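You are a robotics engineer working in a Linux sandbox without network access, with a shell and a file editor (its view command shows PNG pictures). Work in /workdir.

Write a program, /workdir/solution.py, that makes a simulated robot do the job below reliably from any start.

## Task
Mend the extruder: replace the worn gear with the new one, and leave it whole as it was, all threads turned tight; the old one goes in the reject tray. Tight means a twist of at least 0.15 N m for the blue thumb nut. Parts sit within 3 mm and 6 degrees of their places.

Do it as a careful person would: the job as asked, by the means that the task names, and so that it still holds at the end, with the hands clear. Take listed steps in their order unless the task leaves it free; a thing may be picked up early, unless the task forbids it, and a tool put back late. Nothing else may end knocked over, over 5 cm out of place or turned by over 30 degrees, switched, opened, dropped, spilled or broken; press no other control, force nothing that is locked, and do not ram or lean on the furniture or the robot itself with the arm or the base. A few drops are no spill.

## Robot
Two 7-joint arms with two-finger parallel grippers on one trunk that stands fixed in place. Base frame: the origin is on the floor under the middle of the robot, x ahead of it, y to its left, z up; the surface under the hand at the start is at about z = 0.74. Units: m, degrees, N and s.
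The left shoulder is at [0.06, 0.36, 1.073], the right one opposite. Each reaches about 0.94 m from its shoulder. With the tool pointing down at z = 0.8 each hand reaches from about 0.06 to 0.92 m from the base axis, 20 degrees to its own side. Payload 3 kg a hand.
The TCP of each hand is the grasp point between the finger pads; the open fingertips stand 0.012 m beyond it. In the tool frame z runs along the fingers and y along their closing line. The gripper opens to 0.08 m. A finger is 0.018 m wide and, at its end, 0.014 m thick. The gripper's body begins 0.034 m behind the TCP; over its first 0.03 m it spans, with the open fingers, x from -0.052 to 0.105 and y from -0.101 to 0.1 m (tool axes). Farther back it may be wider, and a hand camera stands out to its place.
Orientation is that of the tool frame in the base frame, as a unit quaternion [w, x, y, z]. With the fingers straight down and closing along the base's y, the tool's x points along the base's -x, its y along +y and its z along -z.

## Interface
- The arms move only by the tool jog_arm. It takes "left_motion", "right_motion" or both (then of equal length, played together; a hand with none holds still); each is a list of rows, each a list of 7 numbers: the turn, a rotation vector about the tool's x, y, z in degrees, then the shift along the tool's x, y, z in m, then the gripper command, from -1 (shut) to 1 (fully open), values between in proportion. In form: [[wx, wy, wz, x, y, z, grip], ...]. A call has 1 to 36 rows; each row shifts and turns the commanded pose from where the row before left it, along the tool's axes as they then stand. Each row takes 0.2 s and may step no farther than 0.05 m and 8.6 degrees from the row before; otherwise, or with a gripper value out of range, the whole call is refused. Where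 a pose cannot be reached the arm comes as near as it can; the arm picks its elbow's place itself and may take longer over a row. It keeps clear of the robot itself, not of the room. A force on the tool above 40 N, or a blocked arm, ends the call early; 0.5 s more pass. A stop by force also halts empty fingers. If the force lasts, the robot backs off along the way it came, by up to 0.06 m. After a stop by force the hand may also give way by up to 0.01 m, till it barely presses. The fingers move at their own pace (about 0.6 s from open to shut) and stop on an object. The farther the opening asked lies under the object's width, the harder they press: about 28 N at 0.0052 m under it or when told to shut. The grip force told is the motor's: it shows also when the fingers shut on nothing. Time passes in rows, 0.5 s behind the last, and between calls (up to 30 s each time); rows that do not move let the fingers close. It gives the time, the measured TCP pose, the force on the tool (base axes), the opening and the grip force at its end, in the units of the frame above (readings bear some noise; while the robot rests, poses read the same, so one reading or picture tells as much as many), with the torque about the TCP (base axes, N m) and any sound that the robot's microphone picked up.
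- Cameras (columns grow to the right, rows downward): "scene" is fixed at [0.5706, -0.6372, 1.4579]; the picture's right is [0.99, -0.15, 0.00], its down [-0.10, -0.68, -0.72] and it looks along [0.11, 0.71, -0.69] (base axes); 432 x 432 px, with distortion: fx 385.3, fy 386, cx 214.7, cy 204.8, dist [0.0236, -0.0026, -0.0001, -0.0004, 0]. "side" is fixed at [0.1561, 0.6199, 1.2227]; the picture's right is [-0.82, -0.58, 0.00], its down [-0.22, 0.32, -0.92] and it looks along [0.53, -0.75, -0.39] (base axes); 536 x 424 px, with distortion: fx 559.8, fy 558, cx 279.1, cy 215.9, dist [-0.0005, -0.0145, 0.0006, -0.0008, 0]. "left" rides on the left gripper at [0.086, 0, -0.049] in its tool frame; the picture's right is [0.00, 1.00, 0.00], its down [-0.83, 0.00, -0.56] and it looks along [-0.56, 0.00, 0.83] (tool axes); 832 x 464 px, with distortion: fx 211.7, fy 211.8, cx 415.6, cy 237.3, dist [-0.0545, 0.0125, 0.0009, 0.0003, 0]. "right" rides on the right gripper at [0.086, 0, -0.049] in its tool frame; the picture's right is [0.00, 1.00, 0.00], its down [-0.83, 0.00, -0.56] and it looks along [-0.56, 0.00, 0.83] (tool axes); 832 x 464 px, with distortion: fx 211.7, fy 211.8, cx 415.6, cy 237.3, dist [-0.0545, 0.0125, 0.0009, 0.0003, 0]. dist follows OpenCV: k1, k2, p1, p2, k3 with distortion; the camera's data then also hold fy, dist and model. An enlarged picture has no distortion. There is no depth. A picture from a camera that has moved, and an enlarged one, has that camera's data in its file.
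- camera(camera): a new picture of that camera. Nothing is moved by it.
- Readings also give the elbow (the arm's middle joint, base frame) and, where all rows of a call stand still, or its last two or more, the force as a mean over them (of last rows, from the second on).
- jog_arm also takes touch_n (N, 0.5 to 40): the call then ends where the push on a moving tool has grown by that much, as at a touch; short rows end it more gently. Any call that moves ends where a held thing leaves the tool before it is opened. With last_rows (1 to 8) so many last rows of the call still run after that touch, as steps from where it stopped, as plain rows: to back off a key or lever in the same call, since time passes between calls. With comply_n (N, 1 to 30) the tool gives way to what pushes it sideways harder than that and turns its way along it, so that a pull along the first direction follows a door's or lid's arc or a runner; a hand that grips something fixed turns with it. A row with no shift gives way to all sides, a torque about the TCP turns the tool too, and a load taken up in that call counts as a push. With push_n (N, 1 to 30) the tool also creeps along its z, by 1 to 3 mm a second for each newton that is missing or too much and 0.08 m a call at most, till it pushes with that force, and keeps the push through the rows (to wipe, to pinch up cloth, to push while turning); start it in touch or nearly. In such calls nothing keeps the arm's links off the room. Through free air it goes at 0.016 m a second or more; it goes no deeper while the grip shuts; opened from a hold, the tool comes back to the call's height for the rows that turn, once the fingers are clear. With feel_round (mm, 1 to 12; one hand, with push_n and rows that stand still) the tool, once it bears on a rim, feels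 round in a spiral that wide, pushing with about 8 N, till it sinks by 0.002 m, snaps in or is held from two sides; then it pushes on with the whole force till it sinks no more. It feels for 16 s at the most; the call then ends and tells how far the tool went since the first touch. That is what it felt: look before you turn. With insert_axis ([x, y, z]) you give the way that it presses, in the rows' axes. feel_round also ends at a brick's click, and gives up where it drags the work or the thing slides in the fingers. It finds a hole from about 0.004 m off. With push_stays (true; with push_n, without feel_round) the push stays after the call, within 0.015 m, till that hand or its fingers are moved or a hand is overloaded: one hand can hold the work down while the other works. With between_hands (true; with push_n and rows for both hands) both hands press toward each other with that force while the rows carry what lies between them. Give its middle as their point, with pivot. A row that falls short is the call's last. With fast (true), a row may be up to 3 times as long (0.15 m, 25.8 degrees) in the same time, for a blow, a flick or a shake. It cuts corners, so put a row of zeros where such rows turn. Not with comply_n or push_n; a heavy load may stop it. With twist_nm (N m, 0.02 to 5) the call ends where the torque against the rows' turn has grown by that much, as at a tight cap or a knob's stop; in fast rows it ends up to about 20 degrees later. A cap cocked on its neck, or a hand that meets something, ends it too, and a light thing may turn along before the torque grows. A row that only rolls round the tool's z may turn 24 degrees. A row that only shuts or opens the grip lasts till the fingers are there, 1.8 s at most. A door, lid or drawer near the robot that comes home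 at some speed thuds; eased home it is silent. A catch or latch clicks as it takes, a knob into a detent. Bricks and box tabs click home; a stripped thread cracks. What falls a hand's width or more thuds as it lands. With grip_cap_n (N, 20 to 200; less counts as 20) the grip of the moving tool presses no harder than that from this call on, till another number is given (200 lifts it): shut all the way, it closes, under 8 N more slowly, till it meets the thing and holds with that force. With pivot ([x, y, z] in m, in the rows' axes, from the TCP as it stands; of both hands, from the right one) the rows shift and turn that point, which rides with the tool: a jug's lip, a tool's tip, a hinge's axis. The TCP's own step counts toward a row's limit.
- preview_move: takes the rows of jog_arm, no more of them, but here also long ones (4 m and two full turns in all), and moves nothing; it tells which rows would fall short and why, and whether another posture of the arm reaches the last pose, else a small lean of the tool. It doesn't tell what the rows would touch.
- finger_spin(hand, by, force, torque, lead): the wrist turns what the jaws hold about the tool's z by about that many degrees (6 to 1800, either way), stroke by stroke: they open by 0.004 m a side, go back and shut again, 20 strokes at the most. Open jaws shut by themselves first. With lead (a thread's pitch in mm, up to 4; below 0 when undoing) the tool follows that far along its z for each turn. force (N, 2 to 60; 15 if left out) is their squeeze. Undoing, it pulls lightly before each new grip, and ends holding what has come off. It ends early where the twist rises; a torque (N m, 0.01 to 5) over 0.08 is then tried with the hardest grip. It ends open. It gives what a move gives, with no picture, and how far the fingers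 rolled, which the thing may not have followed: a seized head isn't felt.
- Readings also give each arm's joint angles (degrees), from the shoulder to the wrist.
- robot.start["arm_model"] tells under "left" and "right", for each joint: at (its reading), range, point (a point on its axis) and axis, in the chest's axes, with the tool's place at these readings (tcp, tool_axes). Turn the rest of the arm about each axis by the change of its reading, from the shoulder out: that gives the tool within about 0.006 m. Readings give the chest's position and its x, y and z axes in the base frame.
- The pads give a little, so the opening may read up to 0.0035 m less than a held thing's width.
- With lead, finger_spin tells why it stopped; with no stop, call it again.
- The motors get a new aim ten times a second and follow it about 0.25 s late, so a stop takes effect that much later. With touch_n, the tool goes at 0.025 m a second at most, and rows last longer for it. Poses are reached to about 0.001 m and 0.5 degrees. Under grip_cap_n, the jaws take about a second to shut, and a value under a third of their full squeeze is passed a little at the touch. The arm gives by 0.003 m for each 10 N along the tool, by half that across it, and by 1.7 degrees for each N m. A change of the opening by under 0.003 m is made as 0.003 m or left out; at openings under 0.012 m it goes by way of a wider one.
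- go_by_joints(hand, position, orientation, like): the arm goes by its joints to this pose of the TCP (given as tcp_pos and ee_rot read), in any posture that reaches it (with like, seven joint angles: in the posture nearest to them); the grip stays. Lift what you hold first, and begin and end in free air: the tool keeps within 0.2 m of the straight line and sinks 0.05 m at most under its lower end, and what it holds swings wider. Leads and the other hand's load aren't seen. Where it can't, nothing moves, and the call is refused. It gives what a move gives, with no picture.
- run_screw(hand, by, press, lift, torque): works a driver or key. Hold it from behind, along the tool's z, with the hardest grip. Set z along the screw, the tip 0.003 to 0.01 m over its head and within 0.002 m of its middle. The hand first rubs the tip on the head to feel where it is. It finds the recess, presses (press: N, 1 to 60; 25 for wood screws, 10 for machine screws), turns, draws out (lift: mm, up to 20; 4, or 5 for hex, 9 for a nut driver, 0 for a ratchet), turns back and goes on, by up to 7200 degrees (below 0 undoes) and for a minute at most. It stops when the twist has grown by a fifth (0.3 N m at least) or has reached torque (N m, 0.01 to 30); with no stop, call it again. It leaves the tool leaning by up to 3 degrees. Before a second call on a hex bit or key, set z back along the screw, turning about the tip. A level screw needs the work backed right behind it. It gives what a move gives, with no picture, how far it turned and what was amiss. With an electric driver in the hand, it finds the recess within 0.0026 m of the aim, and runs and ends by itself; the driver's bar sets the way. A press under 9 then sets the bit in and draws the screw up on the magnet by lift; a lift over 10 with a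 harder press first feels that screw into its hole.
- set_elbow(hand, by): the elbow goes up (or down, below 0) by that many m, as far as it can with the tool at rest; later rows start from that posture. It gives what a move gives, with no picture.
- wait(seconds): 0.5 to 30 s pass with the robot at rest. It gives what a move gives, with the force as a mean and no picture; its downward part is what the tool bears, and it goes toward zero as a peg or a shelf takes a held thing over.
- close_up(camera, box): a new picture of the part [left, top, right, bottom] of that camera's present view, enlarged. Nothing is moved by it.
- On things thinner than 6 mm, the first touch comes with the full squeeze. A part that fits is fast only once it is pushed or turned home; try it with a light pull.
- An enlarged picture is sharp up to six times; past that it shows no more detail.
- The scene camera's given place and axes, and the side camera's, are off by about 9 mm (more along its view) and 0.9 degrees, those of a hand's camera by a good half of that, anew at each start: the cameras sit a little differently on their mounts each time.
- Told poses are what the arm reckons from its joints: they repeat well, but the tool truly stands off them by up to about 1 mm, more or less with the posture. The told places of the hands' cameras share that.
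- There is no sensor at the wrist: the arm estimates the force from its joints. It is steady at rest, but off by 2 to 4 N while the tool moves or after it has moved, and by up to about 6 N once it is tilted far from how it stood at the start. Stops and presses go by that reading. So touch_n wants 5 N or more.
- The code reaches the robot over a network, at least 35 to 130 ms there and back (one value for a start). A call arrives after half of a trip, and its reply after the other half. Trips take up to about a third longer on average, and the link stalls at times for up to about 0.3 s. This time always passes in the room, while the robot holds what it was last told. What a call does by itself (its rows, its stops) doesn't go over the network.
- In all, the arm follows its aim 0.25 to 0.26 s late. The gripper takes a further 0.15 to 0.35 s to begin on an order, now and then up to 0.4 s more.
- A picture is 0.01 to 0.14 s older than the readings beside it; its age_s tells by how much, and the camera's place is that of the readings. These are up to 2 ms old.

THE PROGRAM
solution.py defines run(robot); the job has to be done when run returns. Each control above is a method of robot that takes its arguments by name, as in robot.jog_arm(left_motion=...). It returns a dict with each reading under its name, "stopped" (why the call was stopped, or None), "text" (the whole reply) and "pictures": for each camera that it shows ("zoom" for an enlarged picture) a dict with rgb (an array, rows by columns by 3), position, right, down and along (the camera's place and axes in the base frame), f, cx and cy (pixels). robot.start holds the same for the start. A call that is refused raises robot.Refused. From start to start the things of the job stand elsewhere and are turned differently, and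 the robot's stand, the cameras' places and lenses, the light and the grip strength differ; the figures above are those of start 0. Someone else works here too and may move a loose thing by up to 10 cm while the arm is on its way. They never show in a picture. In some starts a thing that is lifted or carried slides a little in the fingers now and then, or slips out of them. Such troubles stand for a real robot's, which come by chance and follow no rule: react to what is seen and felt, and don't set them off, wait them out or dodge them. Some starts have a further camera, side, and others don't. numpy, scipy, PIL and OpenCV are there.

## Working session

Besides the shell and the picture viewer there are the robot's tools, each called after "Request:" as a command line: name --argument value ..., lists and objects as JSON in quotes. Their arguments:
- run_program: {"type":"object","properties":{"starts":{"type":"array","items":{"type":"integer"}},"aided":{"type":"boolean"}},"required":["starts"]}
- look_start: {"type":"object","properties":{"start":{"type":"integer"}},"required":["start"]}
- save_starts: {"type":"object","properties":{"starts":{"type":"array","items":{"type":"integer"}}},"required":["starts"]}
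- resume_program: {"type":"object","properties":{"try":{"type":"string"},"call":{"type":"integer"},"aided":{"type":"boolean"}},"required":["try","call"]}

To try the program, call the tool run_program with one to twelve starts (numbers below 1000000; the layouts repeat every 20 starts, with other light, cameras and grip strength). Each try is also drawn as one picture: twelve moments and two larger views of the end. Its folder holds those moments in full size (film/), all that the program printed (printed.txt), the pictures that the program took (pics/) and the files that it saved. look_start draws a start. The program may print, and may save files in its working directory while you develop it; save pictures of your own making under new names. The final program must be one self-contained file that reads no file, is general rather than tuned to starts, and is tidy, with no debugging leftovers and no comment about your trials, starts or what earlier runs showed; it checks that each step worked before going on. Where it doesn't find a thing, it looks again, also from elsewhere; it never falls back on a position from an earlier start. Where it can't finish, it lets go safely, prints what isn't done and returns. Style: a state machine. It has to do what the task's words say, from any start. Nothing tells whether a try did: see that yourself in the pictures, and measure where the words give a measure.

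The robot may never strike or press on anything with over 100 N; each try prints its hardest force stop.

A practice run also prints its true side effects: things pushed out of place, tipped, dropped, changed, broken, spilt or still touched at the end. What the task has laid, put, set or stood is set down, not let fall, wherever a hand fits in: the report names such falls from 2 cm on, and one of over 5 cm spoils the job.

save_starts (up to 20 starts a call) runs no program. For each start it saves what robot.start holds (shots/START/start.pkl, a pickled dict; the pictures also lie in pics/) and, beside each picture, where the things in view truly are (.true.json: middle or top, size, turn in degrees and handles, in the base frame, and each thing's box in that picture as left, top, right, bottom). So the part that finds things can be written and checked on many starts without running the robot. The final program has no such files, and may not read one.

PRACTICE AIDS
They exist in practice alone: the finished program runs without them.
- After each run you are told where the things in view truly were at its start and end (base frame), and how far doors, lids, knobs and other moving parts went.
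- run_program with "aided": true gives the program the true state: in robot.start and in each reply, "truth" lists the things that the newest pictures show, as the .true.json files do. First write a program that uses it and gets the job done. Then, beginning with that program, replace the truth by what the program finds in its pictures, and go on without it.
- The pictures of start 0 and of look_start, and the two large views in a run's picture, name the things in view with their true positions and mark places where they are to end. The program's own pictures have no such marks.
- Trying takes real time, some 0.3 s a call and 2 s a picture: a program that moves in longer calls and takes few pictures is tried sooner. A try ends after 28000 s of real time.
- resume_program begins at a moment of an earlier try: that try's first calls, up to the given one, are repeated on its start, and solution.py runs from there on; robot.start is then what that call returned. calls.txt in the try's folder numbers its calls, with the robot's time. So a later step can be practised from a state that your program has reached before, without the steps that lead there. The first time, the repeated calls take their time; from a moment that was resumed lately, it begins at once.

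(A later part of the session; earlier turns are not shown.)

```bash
            part.put(at, bench.extruder)
        return support > GOOD

    def is_seated(self, part):
        return apart(part.local, part.seat) < 1.8 * MM and tilt(part.local) < 3

    def is_in_tray(self, part):
        x, y, z = apply(inverse(self.bench.tray.pose), part.pose[:3, 3])
        return self.bench.tray.known and part.carrier is None and abs(x) < 0.045 and abs(y) < 0.035 and z < 0.02

    def see_loose(self, part):
        """Whether a loose part is still about where it was; if so, note where, and what is round it."""
        bench = self.bench
        view = self.hand.look(part.corners(), 0.022)
        others = bench.placed(part, *([bench.tray] if self.is_in_tray(part) else []))
        around = steps(0.012, 1.2 * MM)
        starts = [part.pose @ upright((0, 0, 0), yaw) for yaw in ([0] if part.round else steps(6, 2))]
        _, guess = search(view, [(part.shape, np.eye(4))], starts, grid(around, around), 1.2 * MM, others)[0]
        at, support = refine([view], part.shape, guess, others, [2 * MM, 2 * MM, 0.3 * MM, 0, 0, 0 if part.round else 2])
        if support > GOOD:
            part.put(at)
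            bench.note_clutter(view)
        return support > GOOD

    def spot(self, view, part):
        """Look for a loose part anywhere in a view, and confirm it in an enlarged one."""
        bench, hand = self.bench, self.hand
        yaws = [0] if part.round else range(0, 180, 6)
        starts = [upright((*view.hand_pose[:2, 3], bench.level + part.height / 2), hand.home_yaw + heading(part.seat) + yaw)
                  for yaw in yaws]
        others = bench.placed(part)
        guesses = [at for score, at in search_around(view, part.shape, starts, 0.15, 2 * MM)[:12]
                   if score > 0.35 and all(gap(part.shape, at, *other) > -3 * MM for other in others)]
        for guess in guesses[:3]:
            close = hand.look(apply(guess, part.shape.corners))
            at, support = refine([close], part.shape, guess, others, [3 * MM, 3 * MM, 1 * MM, 0, 0, 0 if part.round else 4])
            if support > GOOD:
                part.put(at)
                return True
        return False

    def check_grip(self, part):
        """Measure how the part sits in the fingers."""
        hand = self.hand
        view = hand.look(part.corners(), 0.008)
        shifts = grid(steps(8 * MM, 1 * MM), [0], np.arange(-8, 4) * MM) @ hand.pose[:3, :3].T
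        starts = [part.pose @ pose(turn=(0, angle, 0)) for angle in steps(18, 3)]
        _, guess = search(view, [(part.shape, np.eye(4))], starts, shifts, 1 * MM)[0]
        spread = [2 * MM, 0.3 * MM, 1.5 * MM, 0.7, 3, 0 if part.round else 1]
        (at, support), (slid, slid_support) = (refine([view], part.shape, g, [], spread, 1.5 * MM) for g in (part.pose, guess))
        if slid_support > support + 0.1:
            at, support = slid, slid_support
        if support < 0.45:
            raise Mishap(f'the {part.name} is not to be made out in the fingers')
        part.put(at, hand)

    # ------------------------------------------------------------ handling

    def plan_grip(self, part):
        """The way to hold a loose part that is nearest to the usual one and keeps the hand clear of other things."""
        hand, bench = self.hand, self.bench
        usual = self.aligned(part.pose, part)
        skipped = [part] + ([bench.tray] if self.is_in_tray(part) else [])
        options = []
        for turn in np.arange(-180, 180, part.period):
            hold = raised(usual @ upright((0, 0, 0), turn), part.hold)
            if hand.can_turn_to(heading(hold)):
                room = bench.clearance(hold, part.clear_opening, *skipped)
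                clutter = bench.cluttered[bench.under_fingers(hold, part.clear_opening, 0.002)].sum()
                cost = abs(turn) + 30 * min(clutter, 10) + 1e4 * max(0, bench.overhang(hold) - 0.025) + 4e4 * max(0, 0.005 - room)
                if room > 0:
                    options.append((cost, hold))
        if not options:
            raise GiveUp(f'the {part.name} lies where the hand does not fit')
        return min(options, key=lambda option: option[0])[1]

    def close_on(self, part, hold):
        hand = self.hand
        over = raised(hold, 0.02 + part.entry * (part.carrier is self.bench.extruder) * 0.5)
        hand.approach(over)
        hand.reach(over, 0.6 * MM)
        hand.approach(hold)
        hand.reach(hold, 0.5 * MM)
        hand.grip(0)
        if not -4 * MM < hand.opening - part.width < 2 * MM:
            raise Mishap(f'the fingers did not close on the {part.name}')

    def take(self, part):
        """From now on the part rides with the hand."""
        hand = self.hand
        local = inverse(hand.pose) @ part.pose
        part.carrier, part.local = hand, pose((local[0, 3], 0, local[2, 3]))
        hand.load = part

    def lift(self):
        """Lift the held part to the height for carrying, without dragging along what it may hang on."""
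        hand = self.hand
        if hand.position[2] < self.bench.level + CARRYING - 3 * MM and hand.feel(self.above(hand.pose), 9):
            part = hand.load
            self.let_go(part, None)
            part.lose()
            raise Mishap(f'the {part.name} is stuck')

    def let_go(self, part, carrier):
        hand = self.hand
        if hand.load:
            part.put(part.pose, carrier)
        hand.load = None
        hand.grip(part.clear_opening)

    def set_down(self, part, place):
        """Lower the part till it stands at the place, let go, and see that it stays there."""
        hand = self.hand
        hold = place @ inverse(part.local)
        hand.approach(raised(hold, 5 * MM))
        if not hand.feel(raised(hold, -8 * MM), 5, hand.CREEP) or hand.position[2] > hold[2, 3] + 3 * MM:
            raise Mishap(f'the {part.name} did not come to stand')
        self.let_go(part, None)
        part.put(place)
        self.rise(hold[2, 3] + HOVER)
        if not self.see_loose(part):
            part.lose()
            raise Mishap(f'the {part.name} is not where it was set down')

    def place_in_tray(self, part):
        return upright(self.bench.tray.pose[:3, 3] + [0, 0, TRAY_FLOOR + part.height / 2], self.hand.home_yaw)

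    def put_away(self, part):
        """Set the held part down on a bare place or, for want of one, on whatever is under it."""
        hand, bench = self.hand, self.bench
        place = bench.parking_place(part, hand)
        if place is not None:
            self.lift()
            self.travel(self.above(place))
        hand.feel(raised(hand.pose, TABLE - hand.position[2]), 6, hand.CREEP)
        self.let_go(part, None)

    def height_over_seat(self, part):
        return part.pose[2, 3] - (self.bench.extruder.pose @ part.seat)[2, 3]

    def comes_up(self, distance):
        """Pull lightly. Tells whether the hand follows; if it does not, ease off again."""
        hand = self.hand
        before = hand.position[2]
        hand.shift(distance)
        if hand.position[2] - before > 0.6 * distance:
            return True
        hand.shift(-distance)
        return False

    def pull_off(self, part):
        hand = self.hand
        before = hand.position[2]
        hand.shift(0.014)
        if hand.position[2] - before < 0.011:
            raise Mishap(f'the {part.name} does not come off')
        part.put(raised(part.pose, hand.position[2] - before), self.bench.extruder)

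    def regrip_nut(self, part, yaw):
        """Open, turn back to a yaw with the TCP over the nut, and shut again."""
        hand = self.hand
        hand.asked = part.width + 0.011
        rows = [hand.row()]
        target = raised(part.pose, part.hold)[:3, 3]
        turn = yaw - hand.unwound(heading(hand.pose))
        hand.play(rows + hand.rolling(hand.pose, turn if abs(turn) > 0.1 else 0.1))
        hand.reach(upright(target, yaw), 0.6 * MM)
        hand.grip(0)
        if abs(hand.opening - part.width) > 3.5 * MM:
            raise Mishap(f'the fingers did not close on the {part.name}')

    def unscrew(self, part):
        hand, bench = self.hand, self.bench
        first = wrap(heading(self.station()), STROKE_YAWS[0], 30)
        for _ in range(13):
            self.regrip_nut(part, first)
            hand.play(hand.rolling(hand.pose, STROKE, (0, 0, STROKE * LEAD)))
            part.put(raised(part.pose, min(STROKE * LEAD, part.entry - self.height_over_seat(part))), bench.extruder)
            if self.height_over_seat(part) > part.entry - 2 * MM and self.comes_up(3 * MM):
                part.put(raised(part.pose, 3 * MM), bench.extruder)
                return
        raise Mishap(f'the {part.name} does not come off')

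    def slide_on(self, part):
        """Lower the part over its pin, feeling round for the hole where it bears on the pin's top."""
        hand = self.hand
        depth = 6 * MM if part.fixing else 0  # a push fit begins to bind over its seat
        for _ in range(2):
            hand.feel(raised(hand.pose, depth + 4 * MM - self.height_over_seat(part)))
            if self.height_over_seat(part) < depth + 6 * MM:
                hand.feel(raised(hand.pose, -5 * MM - self.height_over_seat(part)), 6, hand.CREEP)
            if self.height_over_seat(part) < depth + 1.5 * MM:
                return
            down = -(hand.pose @ TOOL)[2, :3]
            hand.play([hand.row()] * 4, push_n=10, feel_round=4, insert_axis=[float(v) for v in down])
        raise Mishap(f'the {part.name} does not go on its pin')

    def press_home(self, part):
        hand = self.hand
        snapped = False
        for _ in range(10):
            hand.shift(-2 * MM)
            snapped = snapped or hand.heard('snap')
            if hand.push > 30 or snapped and hand.push > 18:
                break
        for _ in range(10):
            if hand.push < 3:
                break
            hand.shift(2 * MM)
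        hand.load = None
        part.put(self.bench.extruder.pose @ part.seat, self.bench.extruder)
        if self.comes_up(2.5 * MM):
            self.take(part)
            raise Mishap(f'the {part.name} does not hold')

    def screw_on(self, part):
        hand, bench = self.hand, self.bench
        if not hand.feel(raised(hand.pose, -10 * MM), 5, hand.CREEP) or self.height_over_seat(part) > part.entry + 1.5 * MM:
            raise Mishap(f'the {part.name} does not sit on its stud')
        first = wrap(heading(self.station()), STROKE_YAWS[1], 30)
        about = (*part.local[:2, 3], 0)
        hand.play(hand.rolling(hand.pose, first - hand.unwound(heading(hand.pose)), about=about))
        hand.play(hand.rolling(hand.pose, -STROKE, (0, 0, -STROKE * LEAD), about))
        height = self.height_over_seat(part)
        if self.comes_up(4.5 * MM):
            raise Mishap(f'the thread of the {part.name} did not catch')
        hand.load = None
        part.put(raised(bench.extruder.pose @ part.seat, min(height, part.entry - STROKE * LEAD)), bench.extruder)
        for _ in range(10):
            self.regrip_nut(part, first)
            drop = min(STROKE * LEAD, self.height_over_seat(part))
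            stopped = hand.play(hand.rolling(hand.pose, -STROKE, (0, 0, -drop)), twist_nm=0.35)
            part.put(raised(part.pose, -drop), bench.extruder)
            if stopped and self.height_over_seat(part) < 1.5 * MM:
                break
        else:
            raise Mishap(f'the {part.name} does not come tight')
        for _ in range(4):
            hand.play(hand.rolling(hand.pose, -6, pace=3))


def run(robot):
    Job(robot).run()
E
cat > src/9_debug.py <<'E'


# ======== development recorder (not part of the final program)
import pickle as _pickle, sys as _sys, traceback as _tb
_LOG = []
_TXT = open('log.txt', 'w')


def _note(*a):
    _TXT.write(' '.join(str(x) for x in a) + '\n'); _TXT.flush()


class _Recorder:
    def __init__(s, robot):
        s._r, s.start, s.Refused, s.n, s.truth, s.t = robot, robot.start, robot.Refused, 0, robot.start.get('truth'), 0
        _LOG.append(('start', {}, s._strip(robot.start)))

    def _strip(s, r):
        d = dict(r)
        d['pictures'] = {k: {kk: (cv2.imencode('.png', vv)[1] if kk == 'rgb' else vv) for kk, vv in v.items()} for k, v in r.get('pictures', {}).items()}
        return d

    def __getattr__(s, name):
        def call(**k):
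            s.n += 1
            r = getattr(s._r, name)(**k)
            s.truth = r.get('truth', s.truth); s.t = r.get('time_s', s.t)
            _LOG.append((name, k, s._strip(r)))
            who = [f.name for f in _tb.extract_stack()[:-1] if f.name not in ('run', 'play', 'call', '<module>', 'wrapped')][-3:]
            h = 'left' if 'left_motion' in k or k.get('camera', k.get('hand')) == 'left' else 'right'
            if h + '_tcp_pos' in r:
                q = np.array(r[h + '_ee_rot']); m = np.eye(4); m[:3, :3] = Rotation.from_quat(np.roll(q, -1)).as_matrix()
                heard = [l for l in r['text'].split('\n') if l.startswith('heard') or 'short' in l]
                _note(f'#{s.n} {s.t:.0f}s', '/'.join(who), h[0], np.round(np.array(r[h + '_tcp_pos']) * 1e3, 1), 'y%.1f' % heading(m @ TOOL), 'j7', r[h + '_joint angles'][6],
                      'F', r[h + '_wrist_force'], 'Mz', r[h + '_moment'][2], 'op', r[h + '_opening'], (r['stopped'] or '')[-45:], *heard)
            else:
                _note(f'#{s.n}', '/'.join(who), name, k.get('box'))
            return r
        return call


_TN = {'worn gear': 'worn gear', 'new gear': 'new gear', 'bearing': 'ball bearing', 'cover': 'extruder cover', 'thumb nut': 'blue thumb nut',
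       'feed wheel': 'feed wheel', 'extruder': 'extruder body', 'tray': 'reject tray'}


def _err(job, thing):
    c = [t for t in job.robot.truth or [] if t['name'] == _TN[thing.name]]
    if not c or not thing.known:
        return f'{thing.name} at {np.round(thing.pose[:3, 3] * 1e3, 1)} known {thing.known} truth {[(t["centre"], t["tilt"]) for t in c]}'
    t = min(c, key=lambda t: np.linalg.norm(np.array(t['centre']) - thing.pose[:3, 3]))
    e = (thing.pose[:3, 3] - np.array(t['centre'])) * 1e3
    if thing.name in ('extruder', 'tray'):
        e[2] = (thing.pose[2, 3] - 0.748) * 1e3
    return f'{thing.name} err {np.round(e, 1)} yaw {heading(thing.pose):.1f}/{t["yaw"]} tilt {tilt(thing.pose):.1f}/{t["tilt"]} at {t["centre"]}'


def _wrap(name, show):
    inner = getattr(Job, name)
    def wrapped(self, *a, **k):
        if show is None:
            _note('==', name, self.moves[0][0].name if self.moves else '', 'attempts', self.attempts)
        try:
            out = inner(self, *a, **k)
        except (Mishap, GiveUp) as e:
            _note('!!', name, type(e).__name__, e)
            raise
        if show:
            _note('  >', name, out, show(self, *a))
        return out
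    setattr(Job, name, wrapped)


for _s in State:
    if _s not in (State.END, State.NEXT):
        _wrap(_s.name.lower(), None)
_wrap('find_extruder', lambda j, *a: _err(j, j.bench.extruder))
_wrap('calibrate', lambda j, *a: _err(j, j.bench.extruder) + f' mount {np.round(j.hand.mount[:3, 3] * 1e3, 1)}')
_wrap('find_tray', lambda j, *a: _err(j, j.bench.tray))
_wrap('see_on_pin', lambda j, p: _err(j, p) + f' seat {np.round((p.local[:3, 3] - p.seat[:3, 3]) * 1e3, 1)}')
_wrap('see_loose', lambda j, p: _err(j, p))
_wrap('spot', lambda j, v, p: _err(j, p))
_wrap('check_grip', lambda j, p: _err(j, p) + f' local {np.round(p.local[:3, 3] * 1e3 + [0, 0, p.hold * 1e3], 1)} {np.round(turn_of(p.local), 1)}')
_adjust = adjust


def adjust(*a):
    x, s = _adjust(*a)
    _note('     sup', np.round(s, 2).tolist())
    return x, s


def run(robot):
    rec = _Recorder(robot)
    try:
        Job(rec).run()
    except Exception:
        _note(_tb.format_exc()); print(_tb.format_exc()[-700:])
    finally:
        _note('END', [(t['name'], t.get('centre'), t.get('yaw'), t.get('tilt')) for t in rec.truth or []])
        _pickle.dump(_LOG, open('calls.pkl', 'wb'))
E
cat > build.sh <<'E'
#!/bin/bash
cd /workdir
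if [ "$1" = final ]; then cat src/[1-4]_*.py > solution.py; else cat src/[1-4]_*.py src/9_debug.py $2 > solution.py; fi
python3 -m py_compile solution.py && wc -l solution.py
E
chmod +x build.sh; ./build.sh
```

```text
1473 solution.py
```

Request:
run_program --starts '[1]' --aided true

```text
start 1: the program ran to its end; ended at 833 s after 555 calls; force stops 0; side effects: none; picture: runs/012_start1/film.png
truly, at the start (base frame, m): new gear middle [0.622, 0.253, 0.756], turned 105.0 degrees; extruder cover middle [0.585, 0.05, 0.83], turned -90.0 degrees; blue thumb nut middle [0.585, 0.096, 0.841], turned -90.0 degrees; blue thumb nut middle [0.585, 0.004, 0.841], turned -90.0 degrees; feed wheel middle [0.585, 0.05, 0.848], turned -90.0 degrees; worn gear middle [0.585, 0.05, 0.81], turned -90.0 degrees; scrap top [0.556, -0.089, 0.752], turned -175.0 degrees; reject tray middle [0.556, -0.089, 0.76], turned -175.0 degrees; extruder body middle [0.585, 0.05, 0.799], turned -90.0 degrees; extruder parts board middle [0.585, 0.05, 0.748], turned -90.0 degrees; extruder leaflet middle [0.896, 0.137, 0.873], turned -84.0 degrees
truly, at the end (base frame, m): new gear middle [0.586, 0.05, 0.81], turned 97.0 degrees; extruder cover middle [0.588, 0.05, 0.83], turned -95.0 degrees; blue thumb nut middle [0.591, 0.096, 0.841], turned 94.0 degrees; blue thumb nut middle [0.582, 0.005, 0.841], turned 94.0 degrees; feed wheel middle [0.587, 0.05, 0.848], turned -95.0 degrees; worn gear middle [0.556, -0.09, 0.76], turned -92.0 degrees; scrap top [0.556, -0.089, 0.752], turned -175.0 degrees
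Not done: the cover is not in its place. Still to do: mend that.
```

```bash
cd /workdir; grep -vE "^#" runs/012_start1/log.txt | cut -c1-170 | awk '/^     sup/{s=s" "$0; next} {gsub(/ +sup /,"",s); print $0, substr(s,1,60); s=""}'
```

```text
== survey feed wheel attempts 0 
  > calibrate True extruder err [ 0.2  0.1 -0.1] yaw -89.9/-90.0 tilt 0.0/0 at [0.585, 0.05, 0.799] mount [-90.8   1.6  55.2] [0.97, 0.89, 1.0, 0.93, 0.98, 0.98][0.97, 0.89, 1.0, 0.93, 0
  > find_tray True tray err [-1.  -2.5 -0.1] yaw 5.5/-175.0 tilt 0.0/0 at [0.556, -0.089, 0.76] [0.5][0.74][0.79][0.87][0.87]
  > spot True new gear err [ 0.4 -0.1  0.1] yaw -90.0/105.0 tilt 0.0/0 at [0.622, 0.253, 0.756] [0.81]
== take_off feed wheel attempts 0 
  > find_extruder None extruder err [0.5 0.3 0.1] yaw -89.9/-90.0 tilt 0.0/0 at [0.585, 0.05, 0.799] [0.87]
  > see_on_pin True feed wheel err [0.2 0.3 0.7] yaw -74.9/-90.0 tilt 0.1/0 at [0.585, 0.05, 0.848] seat [ 0.  -0.3  0.7] [0.95][0.95]
== park feed wheel attempts 0 
  > check_grip None feed wheel err [0.6 0.3 1. ] yaw -74.8/-90.0 tilt 0.4/0 at [0.585, 0.05, 0.88] local [-0.6  0.  -0.4] [0.  0.2 0. ] [0.95][0.73]
  > see_loose True feed wheel err [ 0.6 -0.4  0.1] yaw -74.7/-90.0 tilt 0.0/0 at [0.503, 0.158, 0.755] [0.97]
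== take_off thumb nut attempts 0 
  > find_extruder None extruder err [ 0.1 -0.2  0.1] yaw -89.9/-90.0 tilt 0.0/0 at [0.585, 0.05, 0.799] [0.85]
  > see_on_pin True thumb nut err [-0.5 -0.1 -0.7] yaw -89.9/-90.0 tilt 0.3/0 at [0.585, 0.004, 0.841] seat [-0.1 -0.7 -0.7] [1.0][1.0]
== park thumb nut attempts 0 
  > check_grip None thumb nut err [ 2.7  4.2 -2.3] yaw 60.0/33.0 tilt 2.3/0 at [0.584, 0.005, 0.88] local [ 5.4 -0.  -2.3] [-0.  -2.2 -0. ] [0.24][0.93]
  > see_loose True thumb nut err [0.4 0.6 0.1] yaw -89.7/-117.0 tilt 0.0/0 at [0.586, 0.175, 0.755] [0.98]
== take_off thumb nut attempts 0 
  > find_extruder None extruder err [ 0.3 -0.6  0.2] yaw -90.5/-91.0 tilt 0.0/0 at [0.584, 0.049, 0.799] [0.98]
  > see_on_pin True thumb nut err [-0.2 -0.5  0.6] yaw -90.5/-91.0 tilt 0.1/0 at [0.585, 0.095, 0.841] seat [-0.   0.   0.5] [0.93][0.93]
== park thumb nut attempts 0 
  > check_grip None thumb nut err [0.2 0.7 0.7] yaw 59.3/28.0 tilt 0.3/0 at [0.585, 0.094, 0.88] local [ 0.3 -0.  -0.3] [-0.  -0.1  0. ] [0.98][0.94]
  > see_loose True thumb nut err [ 0.6 -0.4  0.2] yaw -89.7/-121.0 tilt 0.0/0 at [0.525, 0.201, 0.755] [0.98]
== take_off cover attempts 0 
  > find_extruder None extruder err [0.3 0.3 0.1] yaw -90.9/-91.0 tilt 0.0/0 at [0.584, 0.051, 0.799] [0.99]
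  > see_on_pin True cover err [0.2 0.7 0.4] yaw -90.9/-91.0 tilt 0.3/0 at [0.584, 0.05, 0.83] seat [ 0.6 -0.1  0.3] [1.0][1.0]
== park cover attempts 0 
  > check_grip None cover err [ 0.   0.6 -0.3] yaw -91.0/-91.0 tilt 0.2/0 at [0.584, 0.05, 0.879] local [-0.4  0.  -0.2] [ 0.2 -0.2  0.2] [0.93][0.93]
  > see_loose True cover err [0.2 0.3 0.3] yaw -89.7/-90.0 tilt 0.0/0 at [0.562, 0.309, 0.752] [0.98]
== take_off bearing attempts 0 
  > find_extruder None extruder err [0.5 0.3 0.1] yaw -90.9/-91.0 tilt 0.0/0 at [0.584, 0.051, 0.799] [0.98]
  > see_on_pin True bearing err [0.3 0.2 1.2] yaw -90.9/-90.0 tilt 0.2/0 at [0.584, 0.051, 0.821] seat [ 0.1 -0.2  0.6] [0.99][0.99]
== park bearing attempts 0 
  > check_grip None bearing err [0.4 0.3 0.3] yaw -90.6/-92.0 tilt 0.4/0 at [0.584, 0.05, 0.877] local [ 0.4  0.  -1.1] [ 0.1  0.1 -0. ] [1.0][0.85]
  > see_loose True bearing err [ 0.4 -0.   0.6] yaw -89.7/-91.0 tilt 0.0/0 at [0.64, 0.201, 0.751] [0.94]
  > calibrate True extruder err [-0.2  0.8  0.2] yaw -91.1/-91.0 tilt 0.0/0 at [0.584, 0.051, 0.799] mount [-81.3   2.2  47.7] [1.0, 0.99, 1.0][1.0, 0.98, 1.0, 0.92, 1.0][1.0, 0.98, 1.0, 
== take_off worn gear attempts 0 
  > find_extruder None extruder err [-0.5  0.9  0.2] yaw -91.1/-91.0 tilt 0.0/0 at [0.584, 0.051, 0.799] [0.99]
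  > see_on_pin True worn gear err [-0.6  1.   0.5] yaw -91.1/-92.0 tilt 0.1/0 at [0.584, 0.051, 0.81] seat [-0.1 -0.1  0.3] [0.97][0.97]
== reject worn gear attempts 0 
  > check_grip None worn gear err [-0.2  1.2 -0. ] yaw 88.9/-92.0 tilt 0.6/0 at [0.583, 0.051, 0.876] local [ 0.4  0.1 -0.2] [ 0.  -0.5 -0. ] [0.83][0.74]
  > find_tray True tray err [-0.2  0.3  0.2] yaw 5.0/-175.0 tilt 0.0/0 at [0.556, -0.089, 0.76] [0.86][0.86][0.51][0.22]
  > find_tray True tray err [-0.3  0.4  0.2] yaw 5.1/-175.0 tilt 0.0/0 at [0.556, -0.089, 0.76] [0.82][0.82][0.49][0.82]
  > see_loose True worn gear err [-0.3  0.9  0.2] yaw 90.0/-92.0 tilt 0.0/0 at [0.556, -0.09, 0.76] [1.0]
== pick_up new gear attempts 0 
  > see_loose True new gear err [0.3 0.4 0.2] yaw -90.0/105.0 tilt 0.0/0 at [0.622, 0.253, 0.756] [0.93]
== fit new gear attempts 0 
  > find_extruder None extruder err [0.2 0.3 0.1] yaw -90.9/-91.0 tilt 0.0/0 at [0.584, 0.051, 0.799] [0.99]
  > check_grip None new gear err [-0.   0.9 -0.3] yaw -91.0/104.0 tilt 2.1/1 at [0.584, 0.051, 0.877] local [-0.2  0.   0.4] [-0.  -1.7 -0. ] [0.92][0.82]
  > find_extruder None extruder err [0.4 0.4 0.2] yaw -90.9/-91.0 tilt 0.0/0 at [0.584, 0.051, 0.799] [1.0]
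  > see_on_pin True new gear err [0.6 0.3 1. ] yaw -90.9/104.0 tilt 0.1/0 at [0.584, 0.051, 0.81] seat [0.1 0.2 0.8] [0.92][0.93]
== pick_up bearing attempts 0 
  > see_loose True bearing err [ 0.5 -0.4  0.6] yaw -89.7/-91.0 tilt 0.0/0 at [0.64, 0.201, 0.751] [0.91]
== fit bearing attempts 0 
  > find_extruder None extruder err [0.6 0.1 0.3] yaw -90.9/-91.0 tilt 0.0/0 at [0.584, 0.051, 0.799] [0.99]
  > check_grip None bearing err [ 0.  -0.1 -0.1] yaw -90.9/-92.0 tilt 0.2/0 at [0.584, 0.052, 0.878] local [-0.4  0.   0.1] [-0.   0.2 -0. ] [1.0][1.0]
  > find_extruder None extruder err [0.3 0.2 0.3] yaw -90.9/-91.0 tilt 0.0/0 at [0.584, 0.051, 0.799] [0.99]
  > see_on_pin True bearing err [0.3 0.2 1.2] yaw -90.9/-92.0 tilt 0.1/0 at [0.584, 0.051, 0.821] seat [-0.   0.   0.4] [0.99][1.0]
== pick_up cover attempts 0 
  > see_loose True cover err [0.2 0.4 0.3] yaw -89.8/-90.0 tilt 0.0/0 at [0.562, 0.309, 0.752] [0.95]
== fit cover attempts 0 
  > find_extruder None extruder err [0.3 0.2 0.2] yaw -90.9/-91.0 tilt 0.0/0 at [0.584, 0.051, 0.799] [0.9]
  > check_grip None cover err [-0.1  0.5  0.3] yaw -90.7/-91.0 tilt 0.3/0 at [0.524, 0.051, 0.88] local [-0.1  0.   0.5] [-0.1 -0.1  0.1] [0.96][0.96]
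  > find_extruder None extruder err [0.4 0.2 0.2] yaw -91.0/-91.0 tilt 0.0/0 at [0.584, 0.051, 0.799] [0.98]
  > see_on_pin True cover err [0.2 0.7 0.5] yaw -91.1/-91.0 tilt 0.3/0 at [0.585, 0.05, 0.83] seat [0.5 0.8 0.3] [1.0][1.0]
== pick_up thumb nut attempts 0 
  > see_loose True thumb nut err [0.7 0.1 0.2] yaw -89.7/-121.0 tilt 0.0/0 at [0.525, 0.201, 0.755] [0.98]
== fit thumb nut attempts 0 
  > find_extruder None extruder err [0.3 0.7 0.2] yaw -91.0/-91.0 tilt 0.0/0 at [0.584, 0.051, 0.799] [0.65]
  > check_grip None thumb nut err [ 0.3 -0.2  0.5] yaw -91.5/-122.0 tilt 0.1/2 at [0.584, 0.097, 0.88] local [-0.3 -0.1  0.5] [ 0.3 -0.3 -0. ] [0.99][0.93]
  > find_extruder None extruder err [0.2 0.5 0.1] yaw -91.9/-92.0 tilt 0.0/0 at [0.588, 0.054, 0.799] [0.99]
  > see_on_pin True thumb nut err [-0.1  0.6  0.4] yaw -91.9/97.0 tilt 0.1/0 at [0.59, 0.1, 0.841] seat [-0.1  0.2  0.3] [0.94][0.94]
== pick_up thumb nut attempts 0 
  > see_loose True thumb nut err [ 0.7 -0.2  0.1] yaw -89.7/-117.0 tilt 0.0/0 at [0.586, 0.175, 0.755] [0.98]
== fit thumb nut attempts 0 
  > find_extruder None extruder err [0.4 0.6 0.2] yaw -91.9/-92.0 tilt 0.0/0 at [0.588, 0.054, 0.799] [0.69]
  > check_grip None thumb nut err [-0.2 -0.3  0.6] yaw -91.6/-118.0 tilt 0.7/2 at [0.587, 0.009, 0.88] local [ 0.1 -0.1  0.6] [ 0.3 -0.6 -0. ] [0.99][0.92]
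  > find_extruder None extruder err [0.1 0.8 0.2] yaw -95.3/-95.0 tilt 0.0/0 at [0.587, 0.05, 0.799] [0.98]
  > see_on_pin True thumb nut err [1.  0.1 0.1] yaw -95.3/94.0 tilt 0.2/0 at [0.582, 0.005, 0.841] seat [-0.   0.2 -0.1] [0.98][0.98]
== pick_up feed wheel attempts 0 
  > see_loose True feed wheel err [0.9 0.1 0.2] yaw -74.7/-90.0 tilt 0.0/0 at [0.503, 0.158, 0.755] [0.97]
== fit feed wheel attempts 0 
  > find_extruder None extruder err [-0.1  0.8  0.1] yaw -95.3/-95.0 tilt 0.0/0 at [0.587, 0.05, 0.799] [0.96]
  > check_grip None feed wheel err [ 0.3 -0.3  0.2] yaw -80.2/-95.0 tilt 0.2/0 at [0.588, 0.051, 0.882] local [ 0.4  0.  -0.2] [ 0.  -0.2 -0. ] [0.95][0.88]
  > find_extruder None extruder err [0.  0.7 0.1] yaw -95.4/-95.0 tilt 0.0/0 at [0.587, 0.05, 0.799] [0.87]
  > see_on_pin True feed wheel err [ 0.1  0.7 -0.2] yaw -80.4/-95.0 tilt 0.0/0 at [0.587, 0.05, 0.848] seat [-0.   0.1 -0.3] [1.0][1.0]
== inspect  attempts 0 
  > find_extruder None extruder err [-0.2  1.   0.1] yaw -95.4/-95.0 tilt 0.0/0 at [0.587, 0.05, 0.799] [0.88]
  > see_on_pin True cover err [-0.5  0.9  1.8] yaw -95.1/-95.0 tilt 1.2/0 at [0.588, 0.05, 0.83] seat [0.  0.8 1.7] [0.99][0.99]
!! inspect GiveUp the cover is not in its place 
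== leave  attempts 0 
END [('new gear', [0.586, 0.05, 0.81], 97.0, 0), ('extruder cover', [0.588, 0.05, 0.83], -95.0, 0), ('blue thumb nut', [0.591, 0.096, 0.841], 94.0, 0), ('blue thumb nut', 
```

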